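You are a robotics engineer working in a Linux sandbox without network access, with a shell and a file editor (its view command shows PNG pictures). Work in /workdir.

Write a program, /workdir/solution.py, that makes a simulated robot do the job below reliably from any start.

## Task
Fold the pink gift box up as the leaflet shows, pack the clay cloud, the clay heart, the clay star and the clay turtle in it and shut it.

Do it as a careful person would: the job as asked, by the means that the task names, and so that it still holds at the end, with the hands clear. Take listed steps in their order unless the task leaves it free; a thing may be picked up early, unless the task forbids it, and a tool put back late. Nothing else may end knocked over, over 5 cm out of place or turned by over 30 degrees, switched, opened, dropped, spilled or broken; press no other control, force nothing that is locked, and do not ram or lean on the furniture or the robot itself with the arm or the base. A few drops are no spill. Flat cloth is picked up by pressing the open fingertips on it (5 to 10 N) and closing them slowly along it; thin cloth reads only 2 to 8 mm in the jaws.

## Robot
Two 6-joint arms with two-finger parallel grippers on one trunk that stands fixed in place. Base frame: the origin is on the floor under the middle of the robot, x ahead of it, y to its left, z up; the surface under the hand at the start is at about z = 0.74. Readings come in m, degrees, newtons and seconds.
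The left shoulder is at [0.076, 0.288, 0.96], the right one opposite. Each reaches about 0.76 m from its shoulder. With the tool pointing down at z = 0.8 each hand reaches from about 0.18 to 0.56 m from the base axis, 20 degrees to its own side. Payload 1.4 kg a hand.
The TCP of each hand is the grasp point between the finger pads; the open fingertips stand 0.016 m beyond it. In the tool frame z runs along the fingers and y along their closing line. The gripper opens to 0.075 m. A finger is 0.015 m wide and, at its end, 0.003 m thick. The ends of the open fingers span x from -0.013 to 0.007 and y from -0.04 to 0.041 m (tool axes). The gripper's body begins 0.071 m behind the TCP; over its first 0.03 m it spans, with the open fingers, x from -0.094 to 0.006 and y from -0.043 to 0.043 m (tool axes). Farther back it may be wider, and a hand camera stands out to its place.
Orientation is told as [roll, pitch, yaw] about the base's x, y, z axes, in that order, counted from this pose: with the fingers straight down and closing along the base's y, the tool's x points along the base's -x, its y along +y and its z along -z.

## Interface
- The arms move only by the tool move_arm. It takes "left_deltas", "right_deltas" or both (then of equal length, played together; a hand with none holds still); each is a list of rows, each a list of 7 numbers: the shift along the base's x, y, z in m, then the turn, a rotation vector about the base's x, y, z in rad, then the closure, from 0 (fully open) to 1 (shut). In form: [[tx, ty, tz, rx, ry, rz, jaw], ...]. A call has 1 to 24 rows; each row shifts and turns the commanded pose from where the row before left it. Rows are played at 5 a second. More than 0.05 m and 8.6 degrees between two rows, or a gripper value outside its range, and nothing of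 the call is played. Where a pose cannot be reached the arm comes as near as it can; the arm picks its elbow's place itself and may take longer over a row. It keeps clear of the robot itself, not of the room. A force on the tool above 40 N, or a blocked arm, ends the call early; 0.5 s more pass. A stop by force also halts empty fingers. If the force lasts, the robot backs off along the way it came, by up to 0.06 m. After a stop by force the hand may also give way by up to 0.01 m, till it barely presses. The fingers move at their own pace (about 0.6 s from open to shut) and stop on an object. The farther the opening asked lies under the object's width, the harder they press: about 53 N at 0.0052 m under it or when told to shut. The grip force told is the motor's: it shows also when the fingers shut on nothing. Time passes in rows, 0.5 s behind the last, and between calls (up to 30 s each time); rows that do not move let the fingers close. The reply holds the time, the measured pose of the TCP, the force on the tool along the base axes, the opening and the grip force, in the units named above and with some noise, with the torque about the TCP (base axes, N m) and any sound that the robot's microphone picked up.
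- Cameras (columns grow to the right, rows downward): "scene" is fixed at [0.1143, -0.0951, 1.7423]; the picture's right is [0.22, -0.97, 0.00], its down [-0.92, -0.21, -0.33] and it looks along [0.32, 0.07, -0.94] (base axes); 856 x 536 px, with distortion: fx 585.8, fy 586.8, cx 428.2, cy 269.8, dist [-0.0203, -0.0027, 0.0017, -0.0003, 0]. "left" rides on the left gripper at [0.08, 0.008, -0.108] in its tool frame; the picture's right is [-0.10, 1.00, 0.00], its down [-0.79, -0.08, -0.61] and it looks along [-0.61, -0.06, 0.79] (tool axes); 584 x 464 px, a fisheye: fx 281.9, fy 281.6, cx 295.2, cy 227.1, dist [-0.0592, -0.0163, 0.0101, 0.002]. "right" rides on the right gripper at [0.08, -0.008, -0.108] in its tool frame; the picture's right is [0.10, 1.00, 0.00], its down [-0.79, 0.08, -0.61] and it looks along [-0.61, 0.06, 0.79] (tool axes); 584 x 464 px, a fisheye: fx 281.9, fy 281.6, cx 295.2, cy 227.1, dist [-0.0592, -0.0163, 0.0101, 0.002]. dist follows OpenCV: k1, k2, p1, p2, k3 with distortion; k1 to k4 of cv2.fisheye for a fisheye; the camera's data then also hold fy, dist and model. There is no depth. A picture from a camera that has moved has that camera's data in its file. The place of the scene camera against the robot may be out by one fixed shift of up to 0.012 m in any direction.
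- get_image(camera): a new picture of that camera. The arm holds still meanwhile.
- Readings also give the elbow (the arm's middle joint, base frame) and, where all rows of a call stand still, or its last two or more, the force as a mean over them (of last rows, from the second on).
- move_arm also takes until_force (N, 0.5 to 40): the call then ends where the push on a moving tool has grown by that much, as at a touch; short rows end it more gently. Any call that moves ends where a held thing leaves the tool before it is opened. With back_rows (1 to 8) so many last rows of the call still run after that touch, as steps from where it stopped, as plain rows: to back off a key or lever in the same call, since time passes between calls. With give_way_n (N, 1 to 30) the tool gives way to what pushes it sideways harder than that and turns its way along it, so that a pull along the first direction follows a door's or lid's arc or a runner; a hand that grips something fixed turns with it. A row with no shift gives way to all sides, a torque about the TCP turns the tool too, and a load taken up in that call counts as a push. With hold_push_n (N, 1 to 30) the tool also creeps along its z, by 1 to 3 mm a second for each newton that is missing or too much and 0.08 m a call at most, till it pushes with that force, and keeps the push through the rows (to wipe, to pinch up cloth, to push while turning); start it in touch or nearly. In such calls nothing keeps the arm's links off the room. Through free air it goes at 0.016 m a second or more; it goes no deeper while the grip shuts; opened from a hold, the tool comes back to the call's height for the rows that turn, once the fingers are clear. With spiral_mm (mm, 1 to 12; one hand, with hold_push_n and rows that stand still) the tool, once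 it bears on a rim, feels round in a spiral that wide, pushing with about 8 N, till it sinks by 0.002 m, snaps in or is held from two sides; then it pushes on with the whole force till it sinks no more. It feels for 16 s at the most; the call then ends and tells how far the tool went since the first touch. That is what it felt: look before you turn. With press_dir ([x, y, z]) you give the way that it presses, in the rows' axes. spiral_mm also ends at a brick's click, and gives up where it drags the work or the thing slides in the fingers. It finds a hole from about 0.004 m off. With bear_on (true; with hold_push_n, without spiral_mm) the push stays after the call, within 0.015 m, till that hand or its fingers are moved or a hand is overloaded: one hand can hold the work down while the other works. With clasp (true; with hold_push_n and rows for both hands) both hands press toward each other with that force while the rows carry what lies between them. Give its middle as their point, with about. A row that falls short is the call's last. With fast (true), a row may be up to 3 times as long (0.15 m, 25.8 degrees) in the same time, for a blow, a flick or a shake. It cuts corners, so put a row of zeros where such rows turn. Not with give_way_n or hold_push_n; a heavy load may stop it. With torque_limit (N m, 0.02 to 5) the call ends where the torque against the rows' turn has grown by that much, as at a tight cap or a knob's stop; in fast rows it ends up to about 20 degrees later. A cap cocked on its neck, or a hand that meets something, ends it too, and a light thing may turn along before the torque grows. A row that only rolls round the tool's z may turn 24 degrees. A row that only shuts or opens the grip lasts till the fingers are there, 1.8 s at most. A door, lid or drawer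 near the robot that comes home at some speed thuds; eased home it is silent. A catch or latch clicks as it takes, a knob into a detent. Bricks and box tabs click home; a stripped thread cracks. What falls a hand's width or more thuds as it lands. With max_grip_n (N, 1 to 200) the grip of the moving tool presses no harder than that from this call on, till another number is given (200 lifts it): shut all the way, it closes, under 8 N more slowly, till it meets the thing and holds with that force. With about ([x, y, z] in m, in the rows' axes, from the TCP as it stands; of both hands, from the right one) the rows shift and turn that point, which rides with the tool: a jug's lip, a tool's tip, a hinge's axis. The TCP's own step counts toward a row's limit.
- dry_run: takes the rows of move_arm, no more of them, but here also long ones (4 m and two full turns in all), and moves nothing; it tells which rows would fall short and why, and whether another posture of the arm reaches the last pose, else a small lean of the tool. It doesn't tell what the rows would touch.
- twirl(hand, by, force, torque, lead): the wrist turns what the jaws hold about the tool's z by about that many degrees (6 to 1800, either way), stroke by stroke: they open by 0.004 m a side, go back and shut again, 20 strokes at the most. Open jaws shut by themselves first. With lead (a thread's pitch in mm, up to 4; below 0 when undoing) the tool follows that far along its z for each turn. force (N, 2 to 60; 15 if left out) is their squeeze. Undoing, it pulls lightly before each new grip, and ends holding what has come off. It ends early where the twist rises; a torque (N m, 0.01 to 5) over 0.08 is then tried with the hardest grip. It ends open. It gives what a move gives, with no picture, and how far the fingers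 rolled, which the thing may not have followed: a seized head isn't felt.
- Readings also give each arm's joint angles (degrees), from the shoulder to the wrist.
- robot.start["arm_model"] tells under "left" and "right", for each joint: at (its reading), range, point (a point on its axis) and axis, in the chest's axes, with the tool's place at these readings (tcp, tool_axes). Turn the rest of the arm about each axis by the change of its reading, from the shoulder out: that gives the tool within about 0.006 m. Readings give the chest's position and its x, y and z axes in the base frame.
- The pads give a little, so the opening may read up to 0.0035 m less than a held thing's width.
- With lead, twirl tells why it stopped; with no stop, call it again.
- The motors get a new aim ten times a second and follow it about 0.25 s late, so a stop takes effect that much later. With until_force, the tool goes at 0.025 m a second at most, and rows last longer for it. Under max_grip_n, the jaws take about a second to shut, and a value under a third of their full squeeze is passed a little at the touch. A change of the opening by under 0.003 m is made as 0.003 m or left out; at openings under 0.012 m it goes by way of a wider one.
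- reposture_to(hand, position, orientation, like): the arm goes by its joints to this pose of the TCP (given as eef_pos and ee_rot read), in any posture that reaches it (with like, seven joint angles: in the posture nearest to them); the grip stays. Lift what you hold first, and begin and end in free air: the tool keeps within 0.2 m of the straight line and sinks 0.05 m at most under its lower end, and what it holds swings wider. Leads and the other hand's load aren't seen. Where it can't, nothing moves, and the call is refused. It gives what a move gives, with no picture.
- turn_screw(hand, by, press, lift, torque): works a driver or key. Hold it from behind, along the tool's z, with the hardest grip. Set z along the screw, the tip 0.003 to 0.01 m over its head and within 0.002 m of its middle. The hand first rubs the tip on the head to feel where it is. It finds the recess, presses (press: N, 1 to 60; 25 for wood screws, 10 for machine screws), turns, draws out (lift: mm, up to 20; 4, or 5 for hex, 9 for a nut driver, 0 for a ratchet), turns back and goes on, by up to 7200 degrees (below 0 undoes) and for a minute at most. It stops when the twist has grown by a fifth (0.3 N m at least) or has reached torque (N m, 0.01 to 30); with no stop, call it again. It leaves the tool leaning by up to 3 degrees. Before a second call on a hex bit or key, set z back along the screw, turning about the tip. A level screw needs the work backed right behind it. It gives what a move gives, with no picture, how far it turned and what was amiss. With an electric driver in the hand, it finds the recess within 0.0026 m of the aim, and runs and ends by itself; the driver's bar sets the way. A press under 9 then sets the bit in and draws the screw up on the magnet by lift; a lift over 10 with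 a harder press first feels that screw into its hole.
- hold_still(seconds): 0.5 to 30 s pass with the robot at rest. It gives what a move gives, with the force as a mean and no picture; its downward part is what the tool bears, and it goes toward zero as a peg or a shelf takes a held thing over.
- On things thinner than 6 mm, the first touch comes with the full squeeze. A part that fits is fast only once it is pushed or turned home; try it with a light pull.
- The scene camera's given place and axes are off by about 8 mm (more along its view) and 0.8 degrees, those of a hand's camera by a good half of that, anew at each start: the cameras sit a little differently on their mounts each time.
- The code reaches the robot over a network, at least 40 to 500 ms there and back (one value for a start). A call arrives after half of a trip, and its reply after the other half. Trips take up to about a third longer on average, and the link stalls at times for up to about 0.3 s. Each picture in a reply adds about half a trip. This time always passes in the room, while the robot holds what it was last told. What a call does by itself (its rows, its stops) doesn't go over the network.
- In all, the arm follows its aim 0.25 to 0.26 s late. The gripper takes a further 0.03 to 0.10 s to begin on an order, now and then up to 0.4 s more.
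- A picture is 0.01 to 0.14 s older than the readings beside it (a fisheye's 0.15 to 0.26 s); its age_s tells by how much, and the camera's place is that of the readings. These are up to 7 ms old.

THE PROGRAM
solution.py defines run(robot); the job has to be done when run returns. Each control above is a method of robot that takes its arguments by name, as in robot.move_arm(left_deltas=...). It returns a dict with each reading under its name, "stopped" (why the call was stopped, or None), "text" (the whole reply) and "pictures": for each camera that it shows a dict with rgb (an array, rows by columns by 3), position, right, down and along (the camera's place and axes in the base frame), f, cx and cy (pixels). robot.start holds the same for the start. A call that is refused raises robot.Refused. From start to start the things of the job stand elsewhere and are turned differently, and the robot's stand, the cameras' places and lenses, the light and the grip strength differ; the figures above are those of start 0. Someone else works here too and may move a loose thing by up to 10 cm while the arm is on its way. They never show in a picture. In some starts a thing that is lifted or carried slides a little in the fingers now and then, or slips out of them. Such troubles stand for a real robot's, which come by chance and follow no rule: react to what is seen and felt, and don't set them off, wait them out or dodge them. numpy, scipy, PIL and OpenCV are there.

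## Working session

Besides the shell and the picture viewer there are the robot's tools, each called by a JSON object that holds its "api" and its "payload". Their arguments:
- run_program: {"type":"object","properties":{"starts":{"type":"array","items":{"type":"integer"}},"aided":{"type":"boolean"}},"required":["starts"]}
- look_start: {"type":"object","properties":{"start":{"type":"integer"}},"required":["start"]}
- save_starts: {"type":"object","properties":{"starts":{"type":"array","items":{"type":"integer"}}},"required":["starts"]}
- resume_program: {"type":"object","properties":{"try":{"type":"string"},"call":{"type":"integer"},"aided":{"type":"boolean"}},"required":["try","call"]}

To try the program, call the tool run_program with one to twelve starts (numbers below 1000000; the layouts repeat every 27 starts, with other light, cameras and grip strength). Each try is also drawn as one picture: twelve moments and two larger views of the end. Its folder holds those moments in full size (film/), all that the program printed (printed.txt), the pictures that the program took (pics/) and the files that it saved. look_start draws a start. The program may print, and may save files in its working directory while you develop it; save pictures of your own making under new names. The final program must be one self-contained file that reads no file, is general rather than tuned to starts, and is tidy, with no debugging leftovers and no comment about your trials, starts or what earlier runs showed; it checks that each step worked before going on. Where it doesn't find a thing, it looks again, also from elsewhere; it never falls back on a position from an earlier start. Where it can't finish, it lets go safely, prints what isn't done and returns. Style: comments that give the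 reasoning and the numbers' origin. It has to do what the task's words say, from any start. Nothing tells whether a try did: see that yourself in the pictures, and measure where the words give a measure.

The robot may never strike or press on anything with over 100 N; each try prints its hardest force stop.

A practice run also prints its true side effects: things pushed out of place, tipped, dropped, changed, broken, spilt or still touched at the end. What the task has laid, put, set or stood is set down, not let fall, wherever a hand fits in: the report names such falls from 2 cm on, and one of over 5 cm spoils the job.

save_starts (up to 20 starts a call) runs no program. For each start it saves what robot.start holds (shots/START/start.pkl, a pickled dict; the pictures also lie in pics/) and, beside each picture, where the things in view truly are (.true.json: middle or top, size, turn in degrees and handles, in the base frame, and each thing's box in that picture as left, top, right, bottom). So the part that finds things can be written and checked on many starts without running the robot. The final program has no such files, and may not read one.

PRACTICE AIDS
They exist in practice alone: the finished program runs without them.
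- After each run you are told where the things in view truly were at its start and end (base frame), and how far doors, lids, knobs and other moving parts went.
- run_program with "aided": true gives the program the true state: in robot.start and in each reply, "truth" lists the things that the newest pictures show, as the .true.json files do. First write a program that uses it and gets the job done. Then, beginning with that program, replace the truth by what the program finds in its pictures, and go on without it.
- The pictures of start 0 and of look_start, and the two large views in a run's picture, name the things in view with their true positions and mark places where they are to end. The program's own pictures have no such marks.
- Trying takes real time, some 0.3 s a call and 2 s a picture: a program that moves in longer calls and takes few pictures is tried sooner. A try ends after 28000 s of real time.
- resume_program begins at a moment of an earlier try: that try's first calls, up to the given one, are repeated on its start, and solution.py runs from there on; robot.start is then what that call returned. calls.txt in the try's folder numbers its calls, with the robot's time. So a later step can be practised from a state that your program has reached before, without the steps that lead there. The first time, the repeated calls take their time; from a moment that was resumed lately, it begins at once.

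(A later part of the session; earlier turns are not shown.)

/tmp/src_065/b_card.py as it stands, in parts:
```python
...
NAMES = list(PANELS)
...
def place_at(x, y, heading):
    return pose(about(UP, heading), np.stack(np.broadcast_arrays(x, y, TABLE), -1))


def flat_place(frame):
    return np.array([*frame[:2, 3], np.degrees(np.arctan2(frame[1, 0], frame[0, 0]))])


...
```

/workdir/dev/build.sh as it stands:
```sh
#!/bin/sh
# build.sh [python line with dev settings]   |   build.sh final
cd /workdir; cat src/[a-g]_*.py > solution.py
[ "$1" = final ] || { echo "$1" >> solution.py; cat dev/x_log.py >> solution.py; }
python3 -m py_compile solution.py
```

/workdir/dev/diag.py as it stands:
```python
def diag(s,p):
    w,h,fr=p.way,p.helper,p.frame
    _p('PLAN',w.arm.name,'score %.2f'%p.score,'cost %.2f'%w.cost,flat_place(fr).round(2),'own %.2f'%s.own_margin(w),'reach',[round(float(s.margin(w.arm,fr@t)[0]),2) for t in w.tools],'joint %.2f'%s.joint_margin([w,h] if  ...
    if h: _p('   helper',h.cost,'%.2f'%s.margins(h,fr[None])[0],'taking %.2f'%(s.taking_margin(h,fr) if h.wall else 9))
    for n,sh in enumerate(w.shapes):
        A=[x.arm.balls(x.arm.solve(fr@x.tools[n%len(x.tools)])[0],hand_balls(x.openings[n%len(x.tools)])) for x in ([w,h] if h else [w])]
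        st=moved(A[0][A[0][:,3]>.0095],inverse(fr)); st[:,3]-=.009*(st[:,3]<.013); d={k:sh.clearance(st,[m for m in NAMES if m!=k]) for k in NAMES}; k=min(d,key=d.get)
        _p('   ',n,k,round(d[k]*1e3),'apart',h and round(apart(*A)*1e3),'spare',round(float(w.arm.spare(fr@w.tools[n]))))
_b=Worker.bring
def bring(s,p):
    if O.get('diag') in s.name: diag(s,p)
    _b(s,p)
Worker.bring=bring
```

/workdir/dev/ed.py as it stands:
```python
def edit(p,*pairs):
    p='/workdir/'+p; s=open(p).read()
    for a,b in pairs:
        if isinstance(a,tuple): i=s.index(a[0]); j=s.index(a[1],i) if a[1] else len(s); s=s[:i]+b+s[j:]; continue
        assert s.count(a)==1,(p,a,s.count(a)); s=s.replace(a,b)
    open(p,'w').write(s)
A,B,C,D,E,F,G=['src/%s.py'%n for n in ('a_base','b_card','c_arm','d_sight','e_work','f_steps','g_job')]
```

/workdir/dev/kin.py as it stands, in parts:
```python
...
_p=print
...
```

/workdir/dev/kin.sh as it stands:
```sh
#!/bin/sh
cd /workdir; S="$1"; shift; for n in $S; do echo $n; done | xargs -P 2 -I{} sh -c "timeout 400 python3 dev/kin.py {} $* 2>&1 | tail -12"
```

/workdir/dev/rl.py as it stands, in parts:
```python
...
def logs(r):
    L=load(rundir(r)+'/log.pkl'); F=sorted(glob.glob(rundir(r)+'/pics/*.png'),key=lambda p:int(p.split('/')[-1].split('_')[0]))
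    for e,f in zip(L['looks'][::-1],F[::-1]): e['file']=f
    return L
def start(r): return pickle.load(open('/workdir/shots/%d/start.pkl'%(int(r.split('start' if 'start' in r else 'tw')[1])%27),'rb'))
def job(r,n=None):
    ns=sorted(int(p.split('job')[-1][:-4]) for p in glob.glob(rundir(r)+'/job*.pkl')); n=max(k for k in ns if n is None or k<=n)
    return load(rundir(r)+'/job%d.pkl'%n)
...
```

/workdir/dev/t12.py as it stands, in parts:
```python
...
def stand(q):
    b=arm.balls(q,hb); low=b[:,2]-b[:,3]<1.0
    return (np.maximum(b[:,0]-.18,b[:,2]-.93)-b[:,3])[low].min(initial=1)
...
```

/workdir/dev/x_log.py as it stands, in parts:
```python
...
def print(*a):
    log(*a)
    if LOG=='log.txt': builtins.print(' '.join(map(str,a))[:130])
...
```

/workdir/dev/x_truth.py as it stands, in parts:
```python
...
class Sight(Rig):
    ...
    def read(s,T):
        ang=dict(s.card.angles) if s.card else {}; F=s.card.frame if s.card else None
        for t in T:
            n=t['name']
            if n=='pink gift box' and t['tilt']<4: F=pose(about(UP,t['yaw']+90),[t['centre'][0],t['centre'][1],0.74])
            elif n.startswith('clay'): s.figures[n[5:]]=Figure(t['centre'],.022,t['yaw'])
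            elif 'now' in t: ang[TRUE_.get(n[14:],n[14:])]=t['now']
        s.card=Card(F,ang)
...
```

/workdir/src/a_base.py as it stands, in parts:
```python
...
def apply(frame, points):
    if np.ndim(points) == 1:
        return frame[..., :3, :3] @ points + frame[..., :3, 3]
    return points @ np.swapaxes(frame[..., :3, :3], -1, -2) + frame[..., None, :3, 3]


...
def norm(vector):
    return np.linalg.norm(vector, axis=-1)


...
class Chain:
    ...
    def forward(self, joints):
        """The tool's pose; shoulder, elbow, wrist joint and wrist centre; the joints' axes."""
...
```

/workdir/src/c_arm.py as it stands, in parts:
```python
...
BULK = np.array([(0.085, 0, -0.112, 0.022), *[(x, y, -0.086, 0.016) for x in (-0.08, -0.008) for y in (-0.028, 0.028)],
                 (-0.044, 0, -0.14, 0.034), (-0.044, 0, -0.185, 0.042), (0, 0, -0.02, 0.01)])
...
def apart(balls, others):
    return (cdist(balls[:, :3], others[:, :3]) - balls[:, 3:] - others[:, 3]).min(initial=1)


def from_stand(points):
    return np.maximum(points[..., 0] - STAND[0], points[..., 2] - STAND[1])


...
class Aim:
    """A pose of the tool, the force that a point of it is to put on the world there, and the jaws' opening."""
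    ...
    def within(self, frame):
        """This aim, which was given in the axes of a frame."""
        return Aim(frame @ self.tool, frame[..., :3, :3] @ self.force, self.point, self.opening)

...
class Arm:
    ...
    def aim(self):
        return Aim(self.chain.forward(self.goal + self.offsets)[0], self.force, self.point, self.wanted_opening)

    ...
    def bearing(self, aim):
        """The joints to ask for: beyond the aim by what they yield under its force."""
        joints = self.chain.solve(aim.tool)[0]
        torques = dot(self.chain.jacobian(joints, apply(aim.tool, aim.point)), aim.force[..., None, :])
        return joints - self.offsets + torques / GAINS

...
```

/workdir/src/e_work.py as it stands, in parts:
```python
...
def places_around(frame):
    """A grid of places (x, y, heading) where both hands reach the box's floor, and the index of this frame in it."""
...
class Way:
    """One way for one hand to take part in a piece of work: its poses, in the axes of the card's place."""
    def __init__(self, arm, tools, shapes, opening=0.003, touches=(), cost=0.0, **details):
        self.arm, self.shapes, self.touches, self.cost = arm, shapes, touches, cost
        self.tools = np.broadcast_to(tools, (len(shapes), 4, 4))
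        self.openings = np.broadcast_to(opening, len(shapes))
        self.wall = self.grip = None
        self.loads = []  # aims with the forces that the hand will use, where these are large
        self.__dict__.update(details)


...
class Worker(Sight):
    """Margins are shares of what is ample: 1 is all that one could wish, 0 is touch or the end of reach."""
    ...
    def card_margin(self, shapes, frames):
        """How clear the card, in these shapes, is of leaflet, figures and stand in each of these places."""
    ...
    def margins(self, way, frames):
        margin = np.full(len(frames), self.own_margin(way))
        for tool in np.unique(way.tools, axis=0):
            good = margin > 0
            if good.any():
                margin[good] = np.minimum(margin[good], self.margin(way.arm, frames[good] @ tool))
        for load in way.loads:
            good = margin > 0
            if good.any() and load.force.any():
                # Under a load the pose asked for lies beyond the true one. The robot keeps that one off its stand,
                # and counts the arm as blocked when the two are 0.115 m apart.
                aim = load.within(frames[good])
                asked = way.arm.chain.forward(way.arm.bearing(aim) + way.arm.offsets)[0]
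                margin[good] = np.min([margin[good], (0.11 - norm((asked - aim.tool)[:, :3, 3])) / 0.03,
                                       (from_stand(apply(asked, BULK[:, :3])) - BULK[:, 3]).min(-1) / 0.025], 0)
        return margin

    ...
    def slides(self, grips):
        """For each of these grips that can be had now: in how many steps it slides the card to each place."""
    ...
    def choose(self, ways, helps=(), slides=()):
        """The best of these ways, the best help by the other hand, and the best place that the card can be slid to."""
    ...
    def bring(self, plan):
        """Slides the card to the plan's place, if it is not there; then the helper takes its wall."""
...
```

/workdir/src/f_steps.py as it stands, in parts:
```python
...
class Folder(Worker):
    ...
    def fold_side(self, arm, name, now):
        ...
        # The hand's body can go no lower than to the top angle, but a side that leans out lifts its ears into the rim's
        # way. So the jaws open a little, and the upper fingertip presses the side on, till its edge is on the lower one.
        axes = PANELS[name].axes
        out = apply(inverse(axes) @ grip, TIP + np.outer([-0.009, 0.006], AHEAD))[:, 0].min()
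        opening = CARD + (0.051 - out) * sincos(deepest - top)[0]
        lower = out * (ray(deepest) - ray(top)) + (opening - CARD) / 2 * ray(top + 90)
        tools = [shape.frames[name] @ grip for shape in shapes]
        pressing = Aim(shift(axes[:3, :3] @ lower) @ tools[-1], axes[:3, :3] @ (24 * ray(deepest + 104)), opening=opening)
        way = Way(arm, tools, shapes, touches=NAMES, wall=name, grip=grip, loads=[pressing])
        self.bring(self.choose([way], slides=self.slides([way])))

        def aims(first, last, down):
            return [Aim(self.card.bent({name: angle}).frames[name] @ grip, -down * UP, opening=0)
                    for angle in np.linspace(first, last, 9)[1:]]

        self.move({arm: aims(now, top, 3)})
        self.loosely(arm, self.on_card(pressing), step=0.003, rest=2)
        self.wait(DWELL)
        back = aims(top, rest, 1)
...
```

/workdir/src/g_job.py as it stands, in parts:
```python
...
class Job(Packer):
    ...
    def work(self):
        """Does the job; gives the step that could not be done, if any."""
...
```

```bash
cd /workdir; cat dev/kin.py | cut -c1-200 | head -60; dev/kin.sh "5 10 14 17" 2>&1 | cut -c1-200
```

```text
"""planner-only run: every move succeeds. kin.py LAYOUT... [stop=word] [v=1]"""
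import os; os.environ['OMP_NUM_THREADS']='1'
exec(open('/workdir/dev/rl.py').read()); import json,traceback
exec(open('/workdir/dev/x_truth.py').read().split('\n')[5])
O=dict(a.split('=') for a in sys.argv[1:] if '=' in a); NS=[int(a) for a in sys.argv[1:] if '=' not in a]
def play(s,rows,options):
    s.rows+=len(next(iter(rows.values())))+4
    for a in rows:
        a.joints=a.goal.copy(); a.reading=a.chain.forward(a.joints)[0]
        a.opening=a.wanted_opening or (.035 if 0<len(s.taken)<4 else .0087 if 'front' in [f.name for f in traceback.extract_stack()] else .0023)
    if 'lock' in [f.name for f in traceback.extract_stack()]: s.heard+='click'
Rig.play=play
def wait(s,t): s.rows+=t*5
Rig.wait=wait
def look(s,arm,strict=True,**k): s.rows+=8; return list(s.figures)
Sight.look=look; Worker.robot_allows=lambda *a: True
def survey(s):
    T={t['name']:t for f in glob.glob(f'/workdir/shots/{N%27}/pics/*.true.json') for t in json.load(open(f))['things']}; b=T['pink gift box']
    rng=np.random.default_rng(N); j=(N>=27)*1.
    s.state[PLACE]=np.array([*b['centre'][:2],np.radians((b['yaw']+270)%360-180)])+j*rng.normal(size=3)*[.01,.01,.03]; s.card=s.card_of(s.state)
    for a in s.arms: a.offsets=j*rng.normal(size=6)*np.radians([1.5,.8,.8,3,2,3])
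    for k in FIGURES:
        t=T['clay '+k]; g=np.stack(np.meshgrid(np.linspace(-1,1,21),np.linspace(-1,1,21),0),-1).reshape(-1,3); g=g[norm(g)<=1]*[.026 if k=='cloud' else .019,.017,0]
        s.figures[k]=Figure(np.array([*t['centre'][:2],.75]),g@about(UP,t['yaw']).T,.002)
    a,b=np.array(LEAF[N%27]).reshape(2,2); d=unit(b-a); A=np.array([[d[1],-d[0]],d]); s.leaflet=A,np.array([A@a-.025,A@b+[.15,.015]])
    s.bounds(np.array([[*a,0],[*b,0]]))
Job.survey=survey
_choose=Worker.choose
def choose(s,*a,**k):
    p=_choose(s,*a,**k); s.last=p; return p
Worker.choose=choose
_drag=Packer.drag
def drag(s,n):
    a,t,p=s.plan_drag(n); pl=s.figures[n].place; OUT.append('<%s r%.2f l%.0f ro%.0f b%.0f>'%(n[0],norm((pl-a.chain.foot)[:2]),np.degrees(np.arccos(-t[2,2])),np.degrees(np.arcsin(t[2,1])),-1e3*(apply(t
Packer.drag=drag
_next=Job.next_step
def next_step(s):
    st=_next(s)
    if st and 'first' in st[0] and O.get('shove') and not hasattr(s,'shoved'):
        s.shoved=1; rng=np.random.default_rng(N+5)
        for _ in range(200):
            a=rng.uniform(0,6.3); d=[*rng.uniform(.05,.1)*np.array([np.cos(a),np.sin(a)]),rng.uniform(-.35,.35)]; x=s.state.copy(); x[PLACE]+=d
            if s.card_margin([s.shape()],s.card_of(x).frame[None])[0]>-.5: s.state=x; s.card=s.card_of(x); OUT.append('shove%s'%np.round(d,2)); break
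    if s.name: OUT.append(s.name+(':%.2f'%s.last.score if s.last else '')+('@%.2f,%.2f,%.0f'%tuple(flat_place(s.card.frame)) if O.get('v') and s.last else ''))
    s.last=None; s.name=st and ''.join(w[:2] for w in st[0].split() if w not in('the',))
    return None if st and O.get('stop','#') in st[0] else st
Job.next_step=next_step
def print_(*a): OUT.append('[%s]'%' '.join(map(str,a)).split(': ')[-1])
_wd=Job.withdraw
def withdraw(s):
    if O.get('why'):
        tb=sys.exc_info()[2]; fr=[f for f,_ in traceback.walk_tb(tb)]; _p(sys.exc_info()[1],[(f.f_code.co_name,f.f_lineno) for f in fr[1:]]); globals()['FR']={f.f_code.co_name:f.f_locals for f in fr};
    _wd(s)
Job.withdraw=withdraw
Job.look_round=lambda s: s.park(*s.arms)
_p=print
if 'diag' in O: exec(open('/workdir/dev/diag.py').read())
for N in NS:
    OUT=[]; t=time.time(); print=print_
    S=Job(types.SimpleNamespace(start=start('x_start%d'%N),Refused=KeyError)); S.rows=0; S.name=None
10 LEFT shutting the lid 81s robot 1324s puclas pustas pustas <t r0.59 l36 ro-0 b22> putuas putuas rafisi:0.39 [no way to reach it] ralesi:0.91 ralesi:-0.43 fo4ea:0.32 fo3ea:0.33 fo2ea:0.47 fo1ea:0.47
5 LEFT shutting the lid 84s robot 1246s puheas putuas putuas pustas pustas rafisi:0.35 rarisi:0.23 fo4ea:0.52 fo3ea:0.52 fo2ea:0.37 fo1ea:0.49 rafr:0.58 rofrov:0.76 raba:0.78 belewi:0.61 beriwi:0.40 b
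17 LEFT raising the left side 6s robot 371s puclas puheas pustas pustas putuas putuas [no way to reach it] rafisi:0.34 [no way to reach it] ralesi [no way to reach it] ralesi [no way to reach it] rale
14 LEFT shutting the lid 83s robot 1419s puheas puclas <t r0.72 l64 ro-44 b22> <t r0.63 l52 ro-0 b22> <t r0.64 l48 ro-0 b22> <t r0.62 l40 ro-0 b22> putuas putuas <s r0.57 l32 ro-0 b22> pustas pustas [
```

```bash
cd /workdir; sed -i 's/a.opening=a.wanted_opening or (/a.opening=.041 if a.wanted_opening==.034 else a.wanted_opening or (/' dev/kin.py; grep -n "why" dev/kin.py | cut -c1-400; cat > /tmp/d1.py <<'E'
import sys; sys.argv=['x']
exec(open('/workdir/dev/kin.py').read())
N=17; OUT=[]; print=print_
S=Job(types.SimpleNamespace(start=start('x_start%d'%N),Refused=KeyError)); S.rows=0; S.name=None
_c=Worker.choose
def ch(s,ways,*a,**k):
    if len(ways)==1 and ways[0].loads:
        w=ways[0]; places,here=places_around(s.card.frame); steps=k['slides'][0][1]; nodes=np.argwhere(steps<np.inf); fr=place_at(*places[tuple(nodes.T)].T)
        L=w.loads; w.loads=[]; m0=np.minimum(s.margins(w,fr),s.card_margin(w.shapes,fr)); w.loads=L; aim=L[0].within(fr); asked=w.arm.chain.forward(w.arm.bearing(aim)+w.arm.offsets)[0]
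        d=norm((asked-aim.tool)[:,:3,3]); st=(from_stand(apply(asked,BULK[:,:3]))-BULK[:,3]).min(-1)
        for i in np.argsort(-m0)[:8]: _p(flat_place(fr[i]),round(m0[i],2),round(d[i],3),round(st[i],3),(asked-aim.tool)[i,:3,3])
        _p((m0>0).sum(),d[m0>0].min()); raise SystemExit
    return _c(s,ways,*a,**k)
Worker.choose=ch; S.work()
E
python /tmp/d1.py; python - <<'E'
exec(open('/workdir/dev/rl.py').read())
for r in ('065_start17','065_start10','065_start12','065_start14'):
    L=logs(r)
    for m in L['moves']:
        for h in('left','right'):
            T,F,pt,op,off=m['aim'][h]
            if norm(F)>23 and 'fold_side' in m['by'] and m['by'][-1]!='wait':
                a=job(r,m['n']).arms[h=='right']; a.offsets=off; aim=Aim(T,F,pt); asked=a.chain.forward(a.bearing(aim)+off)[0]; print(r,m['n'],h,norm((asked-T)[:3,3]).round(3),(from_stand(apply(asked,BULK[:,:3]))-BULK[:,3]).min().round(3))
E
```

```text
51:    if O.get('why'):
52:        tb=sys.exc_info()[2]; fr=[f for f,_ in traceback.walk_tb(tb)]; _p(sys.exc_info()[1],[(f.f_code.co_name,f.f_lineno) for f in fr[1:]]); globals()['FR']={f.f_code.co_name:f.f_locals for f in fr}; exec(open(O['why']).read(),globals()); sys.exit()
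[  0.33   0.01 -46.  ] 1.0 0.108 -0.008 [-0.06 -0.02 -0.09]
[  0.33  -0.09 -46.  ] 1.0 0.128 -0.014 [-0.07 -0.02 -0.11]
[  0.33  -0.03 -46.  ] 1.0 0.115 -0.01 [-0.06 -0.02 -0.09]
[  0.33  -0.07 -46.  ] 1.0 0.124 -0.013 [-0.07 -0.02 -0.1 ]
[  0.33  -0.01 -46.  ] 1.0 0.112 -0.009 [-0.06 -0.02 -0.09]
[  0.33   0.03 -46.  ] 1.0 0.105 -0.006 [-0.06 -0.02 -0.08]
[  0.33  -0.05 -46.  ] 1.0 0.119 -0.012 [-0.07 -0.02 -0.1 ]
[  0.35  -0.01 -46.  ] 1.0 0.116 0.01 [-0.07 -0.02 -0.09]
104 0.09581180714735675
065_start17 246 right 0.115 0.103
065_start17 267 left 0.132 0.022
065_start10 165 right 0.115 0.088
065_start10 186 left 0.138 0.011
065_start12 167 right 0.103 0.061
065_start12 188 left 0.139 0.022
065_start14 228 left 0.123 0.002
065_start14 267 right 0.115 0.058
```

```bash
cd /workdir; python - <<'E'
exec(open('dev/ed.py').read())
edit(E,("(0.11 - norm((asked - aim.tool)[:, :3, 3])) / 0.03","(way.give - norm((asked - aim.tool)[:, :3, 3])) / 0.03"),
("""                # Under a load the pose asked for lies beyond the true one. The robot keeps that one off its stand,
                # and counts the arm as blocked when the two are 0.115 m apart.
""","""                # Under a load the pose asked for lies beyond the true one, and the robot keeps that one off its stand.
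"""),
("        self.__dict__.update(details)","        self.give = 0.11  # an arm that yields much farther to a load counts as blocked\n        self.__dict__.update(details)"))
edit(F,("""        way = Way(arm, tools, shapes, touches=NAMES, wall=name, grip=grip, loads=[pressing])
        self.bring(self.choose([way], slides=self.slides([way])))
""","""        # Where there is no room for the whole push, a part of it will do.
        ways = [Way(arm, tools, shapes, 0.003, NAMES, cost, wall=name, grip=grip, loads=loads, give=0.17)
                for loads, cost in (([pressing], 0), ([], 0.7))]
        self.bring(self.choose(ways, slides=self.slides(ways[:1])))
"""))
E
dev/kin.sh "17 10 14 21" 2>&1 | cut -c1-420
```

```text
17 ok 60s robot 1102s puclas puheas pustas pustas putuas putuas rafisi:0.31 rarisi:0.92 fo4ea:0.59 fo3ea:0.62 fo2ea:-0.08 fo1ea:0.16 rafr:0.36 rofrov:0.44 raba:0.74 belewi:0.36 beriwi:0.46 befl:0.81 pahe:0.88 patu pacl past shli:0.71
10 ok 73s robot 1068s puclas pustas pustas <t r0.59 l36 ro-0 b22> putuas putuas rafisi:0.94 ralesi:0.85 fo4ea:0.67 fo3ea:0.64 fo2ea:0.33 fo1ea:0.39 rafr:0.43 rofrov:0.80 raba:0.82 belewi:0.62 beriwi:0.40 befl:0.83 pahe:0.85 patu pacl past shli:0.70
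14 ok 63s robot 1205s puheas puclas <t r0.72 l64 ro-44 b22> <t r0.63 l52 ro-0 b22> <t r0.64 l48 ro-0 b22> <t r0.62 l40 ro-0 b22> putuas putuas <s r0.57 l32 ro-0 b22> pustas pustas rafisi:1.00 rarisi:0.86 fo4ea:0.57 fo3ea:0.63 fo2ea:0.00 fo1ea:0.39 rafr:0.39 rofrov:0.52 raba:0.70 belewi:0.36 beriwi:0.44 befl:0.79 pacl:0.87 pahe past patu shli:0.77
21 ok 59s robot 1070s puheas puclas pustas pustas putuas putuas rafisi:0.94 ralesi:0.43 fo4ea:0.57 fo3ea:0.52 fo2ea:0.02 fo1ea:0.13 rafr:0.42 rofrov:0.55 raba:0.75 belewi:0.62 beriwi:0.43 befl:0.74 patu:0.88 past pacl pahe shli:0.70
```

```bash
cd /workdir; cat dev/v5.py | cut -c1-220; timeout 500 python dev/v5.py 0 13 2>&1 | tail -12 | cut -c1-250; dev/build.sh "PEEK=True; MOVEPEEK=['shut','lead']; STOP=lambda s,r,name: len(TROUBLES)>=9 or r.clock>2200"; rm -rf /tmp/src_066; cp -r src /tmp/src_066
```

```text
# replay of all looks of real runs with the present study(); prints the doubtful ones
__name__='x'; exec(open('/workdir/dev/v4.py').read())
for r in sys.argv[1:]:
    r=r if 'start' in r else '063_start'+r
    L=logs(r); E=[e for e in L['looks'] if 'prior' in e]; i=0; t0=time.time(); cnt=collections.Counter()
    while i<len(E):
        e=E[i]; S,p,_=setup(r,e['n'],L); ps=[p]; i+=1
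        if r.startswith('063'):
            for ear in FOLDS:
                k=3+FOLDS.index(ear)
                if ear.endswith('ear') and S.card.angles[PANELS[ear].parent]>60 and abs(S.card.angles[ear])<1.5: S.state[k]=np.radians(-12)
            if S.card.angles['back']>12: k=3+FOLDS.index('back'); S.covariance[k,k]+=np.radians(3)**2
            S.card=S.card_of(S.state,True)
        t=time.time()
        if e['cam']=='scene':
            before=S.state.copy(),S.covariance.copy(); S.study(ps,.24,177); mounts={}
            for _ in range(2):
                if i<len(E) and E[i]['cam']!='scene' and E[i]['n']-e['n']<14: ps.insert(0,pic(S,r,E[i])); i+=1
            S.state,S.covariance=S.reset(PLACE,S.state[PLACE],[.015,.015,.07],*before)
        got=[]; ad=S.adopt; S.adopt=lambda f:(got.append(f),ad(f))
        ok=S.study(ps,*((.24,177) if len(ps)>1 else ()))
        T=dict(angles={})
        for q in ps[::-1]: T['angles'].update(q.entry['truth']['angles']); T.update({k:v for k,v in q.entry['truth'].items() if k!='angles'})
        d=flat_place(S.card.frame)-T.get('place',flat_place(S.card.frame)); d[2]=(d[2]+180)%360-180
        worst=max([abs(S.card.angles[k]-v) for k,v in T['angles'].items()],default=0)
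        kind='BAD' if not ok else 'good' if got[-1].good else 'fair'; cnt[kind]+=1
        if kind!='good' or worst>8.5 or norm(d[:2])>.02 or len(ps)>1 and worst>6: print(r[4:],e['n'],e['cam'][0],len(ps),kind,'%d/%d'%got[-1][:2] if got else '',err(S,dict(truth=T),6),'%.0fs'%(time.time()-t),flush=True)
    print(r,dict(cnt),'%.0fs'%(time.time()-t0),flush=True)
start0 932 r 1 BAD  [ 3  1 -1] flap=89-18 lid=49+49 1s
start0 976 r 1 fair 147/33 [-5 -4 -1] back=14+85 lid=48+32 flap=89-18 1s
start0 981 l 1 BAD  [-2 -1 -1]  1s
start0 1043 r 1 fair 104/30 [ 1 -3 -1] back=12+85 1s
063_start0 {'good': 72, 'BAD': 5, 'fair': 4} 36s
start13 263 l 1 good 89/2 [-9  6  2] right back ear=-14+10 0s
start13 496 l 1 good 121/8 [-2  8  2] rim=81+9 inner=98-8 0s
start13 515 r 1 good 71/0 [-4  5  1] inner=99-9 rim=82+8 0s
start13 785 r 1 BAD  [-3 -5  4] flap=117-29 1s
start13 866 r 1 BAD  [ 114 -117   -2] lid=83+7 flap=97-9 back=-0+88 1s
start13 870 r 1 BAD  [-35  10 -83] lid=100-16 flap=77+20 1s
063_start13 {'good': 67, 'BAD': 3} 21s
```

```bash
cd /workdir; rm -rf /tmp/kw; mkdir /tmp/kw; (for n in $(seq 27 53); do timeout 400 python3 dev/kin.py $n 2>&1 | tail -3 | cut -c1-500; done > /tmp/kw/all.txt 2>&1 &)
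```

```text
(no output)
```

{"api": "run_program", "payload": {"starts": [27,28,29,31,33,34,37,41,42,48,51,52], "aided": true}}

```text
start 27: the program ran to its end; ended at 1614 s after 829 calls; force stops 0; side effects: none; picture: runs/066_start27/film.png
truly, at the start (base frame, m): pink gift box middle [0.353, -0.079, 0.741], turned -87.0 degrees; clay cloud middle [0.467, 0.232, 0.749], turned -117.0 degrees; pink gift box inside top [0.354, -0.079, 0.743], turned -87.0 degrees; clay heart middle [0.505, 0.09, 0.749], turned -57.0 degrees; clay star middle [0.49, -0.348, 0.749], turned -131.0 degrees; clay turtle middle [0.666, -0.236, 0.749], turned 84.0 degrees; pink gift box right side middle [0.357, -0.181, 0.741], turned to -0.0 degrees (shut 90.0, open 0.0); pink gift box right front ear middle [0.25, -0.186, 0.741], turned to -0.0 degrees (shut 90.0, open 0.0); pink gift box left front ear middle [0.241, 0.018, 0.741], turned to -0.0 degrees (shut 90.0, open 0.0); pink gift box right back ear middle [0.464, -0.176, 0.741], turned to 0.0 degrees (shut 90.0, open 0.0); pink gift box left side middle [0.348, 0.023, 0.741], turned to -0.0 degrees (shut 90.0, open 0.0); pink gift box front wall middle [0.245, -0.084, 0.741], turned to -0.0 degrees (shut 90.0, open 0.0); pink gift box wall top middle [0.217, -0.085, 0.741], turned to -0.0 degrees (shut 90.0, open 0.0); pink gift box inner wall middle [0.188, -0.087, 0.741], turned to 0.0 degrees (shut 90.0, open 0.0); pink gift box back wall middle [0.46, -0.074, 0.741], turned to -0.0 degrees (shut 90.0, open 0.0); pink gift box left back ear middle [0.455, 0.028, 0.741], turned to 0.0 degrees (shut 90.0, open 0.0)
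truly, at the end (base frame, m): pink gift box middle [0.412, -0.043, 0.741], turned -4.0 degrees; pink gift box inside top [0.412, -0.042, 0.743], turned -4.0 degrees; pink gift box wall top middle [0.406, -0.122, 0.793], turned to 84.6 degrees (shut 90.0, open 0.0); pink gift box front wall middle [0.406, -0.125, 0.767], turned to 89.5 degrees (shut 90.0, open 0.0); pink gift box inner wall middle [0.407, -0.118, 0.768], turned to 94.6 degrees (shut 90.0, open 0.0); pink gift box lid flap middle [0.407, -0.113, 0.765], turned to 85.1 degrees (shut 90.0, open 0.0); pink gift box left side middle [0.335, -0.038, 0.767], turned to 89.7 degrees (shut 90.0, open 0.0); pink gift box left lid wing middle [0.341, -0.034, 0.77], turned to 91.9 degrees (shut 90.0, open 0.0); pink gift box lid middle [0.412, -0.036, 0.789], turned to 94.6 degrees (shut 90.0, open 0.0); pink gift box left back ear middle [0.369, 0.038, 0.767], turned to 89.5 degrees (shut 90.0, open 0.0); pink gift box back wall middle [0.417, 0.039, 0.767], turned to 87.7 degrees (shut 90.0, open 0.0); pink gift box right side middle [0.488, -0.048, 0.767], turned to 90.9 degrees (shut 90.0, open 0.0); box leaflet middle [0.681, 0.282, 0.873], turned -91.0 degrees
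truly, parts that move: pink gift box right side turns from 90 (shut) to 0 (open) degrees: -0 at the start, -0 to 154.5 on the way, 90.9 at the end; pink gift box right front ear turns from 90 (shut) to 0 (open) degrees: -0 at the start, -48.7 to 142.2 on the way, 89.6 at the end; pink gift box left front ear turns from 90 (shut) to 0 (open) degrees: -0 at the start, -25.6 to 141.3 on the way, 89.6 at the end; pink gift box right back ear turns from 90 (shut) to 0 (open) degrees: 0 at the start, -49.1 to 151.7 on the way, 89.5 at the end; pink gift box left side turns from 90 (shut) to 0 (open) degrees: -0 at the start, -0 to 145.7 on the way, 89.7 at the end; pink gift box front wall turns from 90 (shut) to 0 (open) degrees: -0 at the start, -1.4 to 90.8 on the way, 89.5 at the end; pink gift box wall top turns from 90 (shut) to 0 (open) degrees: -0 at the start, -0.1 to 97.3 on the way, 84.6 at the end; pink gift box inner wall turns from 90 (shut) to 0 (open) degrees: 0 at the start, 0 to 107.8 on the way, 94.6 at the end
Trouble in putting the star aside: stopped in row 3 (right hand): the held thing left the tool; the commanded pose is now the meas
Trouble in putting the star aside: stopped in row 3 (right hand): the held thing left the tool; the commanded pose is now the meas
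Trouble in rolling the front over: the card does not look as it should
Trouble in packing the heart: no way to carry the heart
The box is folded, packed and shut.

start 28: the program ran to its end; ended at 1710 s after 782 calls; force stops 0; side effects: none; picture: runs/066_start28/film.png
truly, at the start (base frame, m): pink gift box middle [0.334, -0.034, 0.741], turned -106.0 degrees; clay cloud middle [0.365, 0.286, 0.749], turned -68.0 degrees; pink gift box inside top [0.335, -0.034, 0.743], turned -106.0 degrees; clay heart middle [0.432, 0.156, 0.749], turned 53.0 degrees; clay star middle [0.586, -0.293, 0.749], turned 86.0 degrees; clay turtle middle [0.5, -0.25, 0.749], turned -169.0 degrees; pink gift box left front ear middle [0.257, 0.093, 0.741], turned to -0.0 degrees (shut 90.0, open 0.0); pink gift box wall top middle [0.202, 0.002, 0.741], turned to -0.0 degrees (shut 90.0, open 0.0); pink gift box front wall middle [0.23, -0.005, 0.741], turned to -0.0 degrees (shut 90.0, open 0.0); pink gift box left side middle [0.361, 0.064, 0.741], turned to -0.0 degrees (shut 90.0, open 0.0); pink gift box inner wall middle [0.175, 0.01, 0.741], turned to 0.0 degrees (shut 90.0, open 0.0); pink gift box right front ear middle [0.203, -0.104, 0.741], turned to -0.0 degrees (shut 90.0, open 0.0); pink gift box left back ear middle [0.464, 0.036, 0.741], turned to 0.0 degrees (shut 90.0, open 0.0); pink gift box right side middle [0.306, -0.132, 0.741], turned to -0.0 degrees (shut 90.0, open 0.0); pink gift box back wall middle [0.437, -0.063, 0.741], turned to -0.0 degrees (shut 90.0, open 0.0); pink gift box right back ear middle [0.409, -0.161, 0.741], turned to 0.0 degrees (shut 90.0, open 0.0)
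truly, at the end (base frame, m): pink gift box middle [0.316, -0.047, 0.741], turned -179.0 degrees; clay cloud middle [0.365, 0.286, 0.749], turned -68.0 degrees; pink gift box inside top [0.316, -0.049, 0.743], turned -179.0 degrees; clay heart middle [0.348, 0.404, 0.749], turned -22.0 degrees; clay star middle [0.423, 0.403, 0.749], turned 102.0 degrees; clay turtle middle [0.271, 0.355, 0.749], turned -29.0 degrees; pink gift box lid flap middle [0.321, -0.292, 0.873], turned to 73.5 degrees (shut 90.0, open 0.0); pink gift box right lid wing middle [0.248, -0.229, 0.826], turned to 92.8 degrees (shut 90.0, open 0.0); pink gift box lid middle [0.32, -0.237, 0.808], turned to 11.1 degrees (shut 90.0, open 0.0); pink gift box left lid wing middle [0.391, -0.227, 0.826], turned to 92.6 degrees (shut 90.0, open 0.0); pink gift box right back ear middle [0.27, -0.128, 0.767], turned to 87.5 degrees (shut 90.0, open 0.0); pink gift box back wall middle [0.318, -0.152, 0.752], turned to 25.0 degrees (shut 90.0, open 0.0); pink gift box left back ear middle [0.365, -0.125, 0.767], turned to 88.3 degrees (shut 90.0, open 0.0); pink gift box right side middle [0.24, -0.049, 0.767], turned to 90.9 degrees (shut 90.0, open 0.0); pink gift box wall top middle [0.315, 0.031, 0.793], turned to 84.1 degrees (shut 90.0, open 0.0); pink gift box front wall middle [0.315, 0.035, 0.767], turned to 89.5 degrees (shut 90.0, open 0.0)
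truly, parts that move: pink gift box left front ear turns from 90 (shut) to 0 (open) degrees: -0 at the start, -29.5 to 142.1 on the way, 89.6 at the end; pink gift box wall top turns from 90 (shut) to 0 (open) degrees: -0 at the start, -4.1 to 97.1 on the way, 84.1 at the end; pink gift box front wall turns from 90 (shut) to 0 (open) degrees: -0 at the start, -13 to 90.6 on the way, 89.5 at the end; pink gift box left side turns from 90 (shut) to 0 (open) degrees: -0 at the start, -0 to 149 on the way, 90.7 at the end; pink gift box inner wall turns from 90 (shut) to 0 (open) degrees: 0 at the start, -3.1 to 111.6 on the way, 95 at the end; pink gift box right front ear turns from 90 (shut) to 0 (open) degrees: -0 at the start, -23.2 to 142.4 on the way, 89.6 at the end; pink gift box left back ear turns from 90 (shut) to 0 (open) degrees: 0 at the start, -30 to 150.3 on the way, 88.3 at the end; pink gift box right side turns from 90 (shut) to 0 (open) degrees: -0 at the start, -0 to 146.5 on the way, 90.9 at the end
Trouble in raising the first side: the blank slips off the finger
Trouble in raising the front: the right hand has no hold of the card
Trouble in packing the cloud: the cloud is not where it was seen
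Trouble in packing the cloud: the cloud is not where it was seen
Trouble in packing the cloud: the cloud is not where it was seen
Trouble in packing the cloud: the cloud is not where it was seen
Trouble in packing the cloud: the cloud is not where it was seen
Trouble in packing the cloud: the cloud is not where it was seen
Trouble in packing the cloud: the cloud is not where it was seen
DEV STOP before packing the cloud

start 29: the program ran to its end; ended at 1684 s after 832 calls; force stops 0; side effects: none; picture: runs/066_start29/film.png
truly, at the start (base frame, m): pink gift box middle [0.339, -0.055, 0.741], turned -101.0 degrees; clay cloud middle [0.514, 0.209, 0.749], turned 104.0 degrees; pink gift box inside top [0.341, -0.055, 0.743], turned -101.0 degrees; clay heart middle [0.359, 0.214, 0.749], turned -60.0 degrees; clay star middle [0.741, -0.218, 0.749], turned 155.0 degrees; clay turtle middle [0.514, -0.263, 0.749], turned -30.0 degrees; pink gift box right side middle [0.32, -0.155, 0.741], turned to -0.0 degrees (shut 90.0, open 0.0); pink gift box right front ear middle [0.214, -0.134, 0.741], turned to -0.0 degrees (shut 90.0, open 0.0); pink gift box right back ear middle [0.425, -0.175, 0.741], turned to 0.0 degrees (shut 90.0, open 0.0); box leaflet middle [0.671, 0.294, 0.873], turned -90.0 degrees; pink gift box left front ear middle [0.254, 0.066, 0.741], turned to -0.0 degrees (shut 90.0, open 0.0)
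truly, at the end (base frame, m): pink gift box middle [0.432, -0.029, 0.741], turned -4.0 degrees; pink gift box wall top middle [0.427, -0.107, 0.793], turned to 89.1 degrees (shut 90.0, open 0.0); pink gift box front wall middle [0.427, -0.111, 0.767], turned to 89.4 degrees (shut 90.0, open 0.0); pink gift box lid flap middle [0.428, -0.099, 0.773], turned to 87.6 degrees (shut 90.0, open 0.0); pink gift box inner wall middle [0.427, -0.104, 0.767], turned to 90.1 degrees (shut 90.0, open 0.0); pink gift box left side middle [0.356, -0.024, 0.767], turned to 90.3 degrees (shut 90.0, open 0.0); pink gift box left lid wing middle [0.362, -0.021, 0.774], turned to 92.6 degrees (shut 90.0, open 0.0); pink gift box left back ear middle [0.39, 0.052, 0.767], turned to 89.5 degrees (shut 90.0, open 0.0); pink gift box lid middle [0.433, -0.022, 0.793], turned to 92.0 degrees (shut 90.0, open 0.0); pink gift box back wall middle [0.438, 0.054, 0.767], turned to 87.5 degrees (shut 90.0, open 0.0); pink gift box right side middle [0.509, -0.034, 0.767], turned to 89.5 degrees (shut 90.0, open 0.0); box leaflet middle [0.671, 0.294, 0.873], turned -90.0 degrees
truly, parts that move: pink gift box right side turns from 90 (shut) to 0 (open) degrees: -0 at the start, -0 to 147.2 on the way, 89.5 at the end; pink gift box right front ear turns from 90 (shut) to 0 (open) degrees: -0 at the start, -25.1 to 141.2 on the way, 89.6 at the end; pink gift box right back ear turns from 90 (shut) to 0 (open) degrees: 0 at the start, -25.4 to 149.6 on the way, 89.4 at the end; pink gift box left front ear turns from 90 (shut) to 0 (open) degrees: -0 at the start, -36 to 141.5 on the way, 89.6 at the end; pink gift box left side turns from 90 (shut) to 0 (open) degrees: -0 at the start, -0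 to 150.7 on the way, 90.3 at the end; pink gift box inner wall turns from 90 (shut) to 0 (open) degrees: 0 at the start, -1.6 to 110.9 on the way, 90.1 at the end; pink gift box wall top turns from 90 (shut) to 0 (open) degrees: -0 at the start, -2 to 98.1 on the way, 89.1 at the end; pink gift box front wall turns from 90 (shut) to 0 (open) degrees: -0 at the start, -5 to 90.8 on the way, 89.4 at the end
Trouble in putting the star aside: no way to carry the star
Trouble in putting the star aside: no way to carry the star
Trouble in putting the star aside: no way to carry the star
Trouble in raising the first side: the blank slips off the finger
The box is folded, packed and shut.

start 31: the program ran to its end; ended at 1853 s after 834 calls; force stops 1, the hardest at 40 N; side effects: none; picture: runs/066_start31/film.png
truly, at the start (base frame, m): pink gift box middle [0.302, 0.079, 0.741], turned -101.0 degrees; clay cloud middle [0.352, 0.309, 0.749], turned -136.0 degrees; pink gift box inside top [0.303, 0.079, 0.743], turned -101.0 degrees; clay heart middle [0.33, 0.42, 0.749], turned -89.0 degrees; clay star middle [0.572, -0.136, 0.749], turned 153.0 degrees; clay turtle middle [0.294, -0.099, 0.749], turned -35.0 degrees; pink gift box left side middle [0.322, 0.18, 0.741], turned to -0.0 degrees (shut 90.0, open 0.0); pink gift box left back ear middle [0.427, 0.158, 0.741], turned to 0.0 degrees (shut 90.0, open 0.0); pink gift box left front ear middle [0.217, 0.201, 0.741], turned to -0.0 degrees (shut 90.0, open 0.0); box leaflet middle [0.595, 0.403, 0.873], turned -106.0 degrees; pink gift box back wall middle [0.407, 0.058, 0.741], turned to -0.0 degrees (shut 90.0, open 0.0); pink gift box left lid wing middle [0.528, 0.127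, 0.741], turned to 0.0 degrees (shut 90.0, open 0.0); pink gift box front wall middle [0.196, 0.101, 0.741], turned to -0.0 degrees (shut 90.0, open 0.0); pink gift box wall top middle [0.168, 0.107, 0.741], turned to -0.0 degrees (shut 90.0, open 0.0); pink gift box lid middle [0.507, 0.038, 0.741], turned to 0.0 degrees (shut 90.0, open 0.0); pink gift box inner wall middle [0.14, 0.112, 0.741], turned to -0.0 degrees (shut 90.0, open 0.0)
truly, at the end (base frame, m): pink gift box middle [0.261, -0.138, 0.742], turned 178.0 degrees; clay cloud middle [0.352, 0.309, 0.749], turned -136.0 degrees; pink gift box inside top [0.261, -0.139, 0.743], turned 178.0 degrees; clay heart middle [0.33, 0.42, 0.749], turned -89.0 degrees; clay star middle [0.387, 0.349, 0.749], turned 156.0 degrees; clay turtle middle [0.262, 0.325, 0.749], turned 9.0 degrees; pink gift box lid flap middle [0.252, -0.388, 0.864], turned to 39.2 degrees (shut 90.0, open 0.0); pink gift box right lid wing middle [0.184, -0.314, 0.809], turned to 92.6 degrees (shut 90.0, open 0.0); pink gift box lid middle [0.254, -0.327, 0.792], turned to 42.1 degrees (shut 90.0, open 0.0); pink gift box left lid wing middle [0.326, -0.319, 0.809], turned to 91.6 degrees (shut 90.0, open 0.0); pink gift box right back ear middle [0.21, -0.215, 0.767], turned to 87.5 degrees (shut 90.0, open 0.0); pink gift box left back ear middle [0.31, -0.233, 0.767], turned to 56.8 degrees (shut 90.0, open 0.0); pink gift box back wall middle [0.257, -0.245, 0.742], turned to -0.6 degrees (shut 90.0, open 0.0); pink gift box right side middle [0.184, -0.135, 0.767], turned to 89.9 degrees (shut 90.0, open 0.0); pink gift box left side middle [0.337, -0.14, 0.767], turned to 89.8 degrees (shut 90.0, open 0.0); pink gift box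 wall top middle [0.263, -0.059, 0.793], turned to 85.1 degrees (shut 90.0, open 0.0)
truly, parts that move: pink gift box left side turns from 90 (shut) to 0 (open) degrees: -0 at the start, -0 to 146.6 on the way, 89.8 at the end; pink gift box left back ear turns from 90 (shut) to 0 (open) degrees: 0 at the start, -23.8 to 99.3 on the way, 56.8 at the end; pink gift box left front ear turns from 90 (shut) to 0 (open) degrees: -0 at the start, -23.5 to 140.5 on the way, 89.6 at the end; pink gift box back wall turns from 90 (shut) to 0 (open) degrees: -0 at the start, -3 to 5.7 on the way, -0.6 at the end; pink gift box left lid wing turns from 90 (shut) to 0 (open) degrees: 0 at the start, 0 to 154.9 on the way, 91.6 at the end; pink gift box front wall turns from 90 (shut) to 0 (open) degrees: -0 at the start, -6.4 to 92.4 on the way, 89.5 at the end; pink gift box wall top turns from 90 (shut) to 0 (open) degrees: -0 at the start, -0.9 to 96.8 on the way, 85.1 at the end; pink gift box lid turns from 90 (shut) to 0 (open) degrees: 0 at the start, -6.4 to 90.8 on the way, 42.1 at the end
Trouble in raising the first side: the blank slips off the finger
Trouble in raising the left side: no way to reach it
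Trouble in raising the left side: no way to reach it
Trouble in raising the back: the right hand has no hold of the card
Trouble in bending the right wing: the left hand has no hold of the card
Trouble in bending the flap: stopped in row 12 (right hand): the arm was blocked; the commanded pose is now the measured one
Trouble in bending the flap: the card does not look as it should
Trouble in bending the flap: the card does not look as it should
Trouble in bending the flap: no way to reach it
DEV STOP before bending the flap

start 33: the program ran to its end; ended at 2205 s after 1035 calls; force stops 0; side effects: none; picture: runs/066_start33/film.png
truly, at the start (base frame, m): pink gift box middle [0.41, -0.146, 0.741], turned -101.0 degrees; clay cloud middle [0.503, 0.07, 0.749], turned -137.0 degrees; pink gift box inside top [0.412, -0.147, 0.743], turned -101.0 degrees; clay heart middle [0.493, 0.162, 0.749], turned 46.0 degrees; clay star middle [0.595, -0.347, 0.749], turned 174.0 degrees; clay turtle middle [0.474, -0.352, 0.749], turned -176.0 degrees; pink gift box left front ear middle [0.325, -0.025, 0.741], turned to -0.0 degrees (shut 90.0, open 0.0); pink gift box inner wall middle [0.249, -0.114, 0.741], turned to 0.0 degrees (shut 90.0, open 0.0); pink gift box wall top middle [0.277, -0.119, 0.741], turned to -0.0 degrees (shut 90.0, open 0.0); pink gift box right front ear middle [0.285, -0.225, 0.741], turned to -0.0 degrees (shut 90.0, open 0.0); pink gift box front wall middle [0.305, -0.125, 0.741], turned to -0.0 degrees (shut 90.0, open 0.0); pink gift box right side middle [0.39, -0.246, 0.741], turned to -0.0 degrees (shut 90.0, open 0.0); pink gift box left side middle [0.431, -0.046, 0.741], turned to -0.0 degrees (shut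 90.0, open 0.0); pink gift box right back ear middle [0.495, -0.267, 0.741], turned to 0.0 degrees (shut 90.0, open 0.0); pink gift box back wall middle [0.516, -0.168, 0.741], turned to -0.0 degrees (shut 90.0, open 0.0); pink gift box left back ear middle [0.535, -0.068, 0.741], turned to 0.0 degrees (shut 90.0, open 0.0)
truly, at the end (base frame, m): pink gift box middle [0.446, 0.073, 0.741], turned 25.0 degrees; clay cloud middle [0.379, 0.074, 0.752], turned 135.0 degrees; pink gift box inside top [0.446, 0.075, 0.743], turned 25.0 degrees; clay heart middle [0.473, 0.047, 0.752], turned -42.0 degrees; clay star middle [0.456, 0.107, 0.752], turned -111.0 degrees; clay turtle middle [0.427, 0.045, 0.752], turned 171.0 degrees; pink gift box lid flap middle [0.379, 0.215, 0.91], turned to 78.2 degrees (shut 90.0, open 0.0); pink gift box left lid wing middle [0.324, 0.165, 0.836], turned to 92.8 degrees (shut 90.0, open 0.0); pink gift box lid middle [0.381, 0.212, 0.827], turned to 59.9 degrees (shut 90.0, open 0.0); pink gift box right lid wing middle [0.452, 0.226, 0.836], turned to 92.9 degrees (shut 90.0, open 0.0); pink gift box left back ear middle [0.369, 0.123, 0.768], turned to 89.5 degrees (shut 90.0, open 0.0); pink gift box back wall middle [0.401, 0.17, 0.747], turned to 13.5 degrees (shut 90.0, open 0.0); pink gift box right back ear middle [0.46, 0.159, 0.767], turned to 103.3 degrees (shut 90.0, open 0.0); pink gift box left side middle [0.377, 0.04, 0.767], turned to 89.0 degrees (shut 90.0, open 0.0); pink gift box right side middle [0.516, 0.106, 0.767], turned to 89.0 degrees (shut 90.0, open 0.0); pink gift box left front ear middle [0.437, -0.018, 0.768], turned to 89.6 degrees (shut 90.0, open 0.0)
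truly, parts that move: pink gift box left front ear turns from 90 (shut) to 0 (open) degrees: -0 at the start, -13 to 142.3 on the way, 89.6 at the end; pink gift box inner wall turns from 90 (shut) to 0 (open) degrees: 0 at the start, -0.1 to 111.2 on the way, 96.6 at the end; pink gift box wall top turns from 90 (shut) to 0 (open) degrees: -0 at the start, -0 to 97.5 on the way, 82.6 at the end; pink gift box right front ear turns from 90 (shut) to 0 (open) degrees: -0 at the start, -27.8 to 141.4 on the way, 89.6 at the end; pink gift box front wall turns from 90 (shut) to 0 (open) degrees: -0 at the start, -1.9 to 90.9 on the way, 89.5 at the end; pink gift box right side turns from 90 (shut) to 0 (open) degrees: -0 at the start, -0.1 to 148.4 on the way, 89 at the end; pink gift box left side turns from 90 (shut) to 0 (open) degrees: -0 at the start, -0 to 140.9 on the way, 89 at the end; pink gift box right back ear turns from 90 (shut) to 0 (open) degrees: 0 at the start, -28 to 157.9 on the way, 103.3 at the end
Trouble in putting the star aside: no way to carry the star
Trouble in packing the star: stopped in row 3 (left hand): the held thing left the tool; the commanded pose is now the measured on
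Trouble in packing the star: stopped in row 3 (left hand): the held thing left the tool; the commanded pose is now the measured on
Trouble in shutting the lid: the lid's end is not in the fork
Trouble in shutting the lid: the lid does not come along
Trouble in shutting the lid: the lid's end is not in the fork
Trouble in shutting the lid: the lid's end is not in the fork
Trouble in shutting the lid: the lid's end is not in the fork
Trouble in shutting the lid: stopped in row 4 (left hand): the held thing left the tool; the commanded pose is now the measured on
DEV STOP before shutting the lid

start 34: the program ran to its end; ended at 351 s after 196 calls; force stops 0; side effects: none; picture: runs/066_start34/film.png
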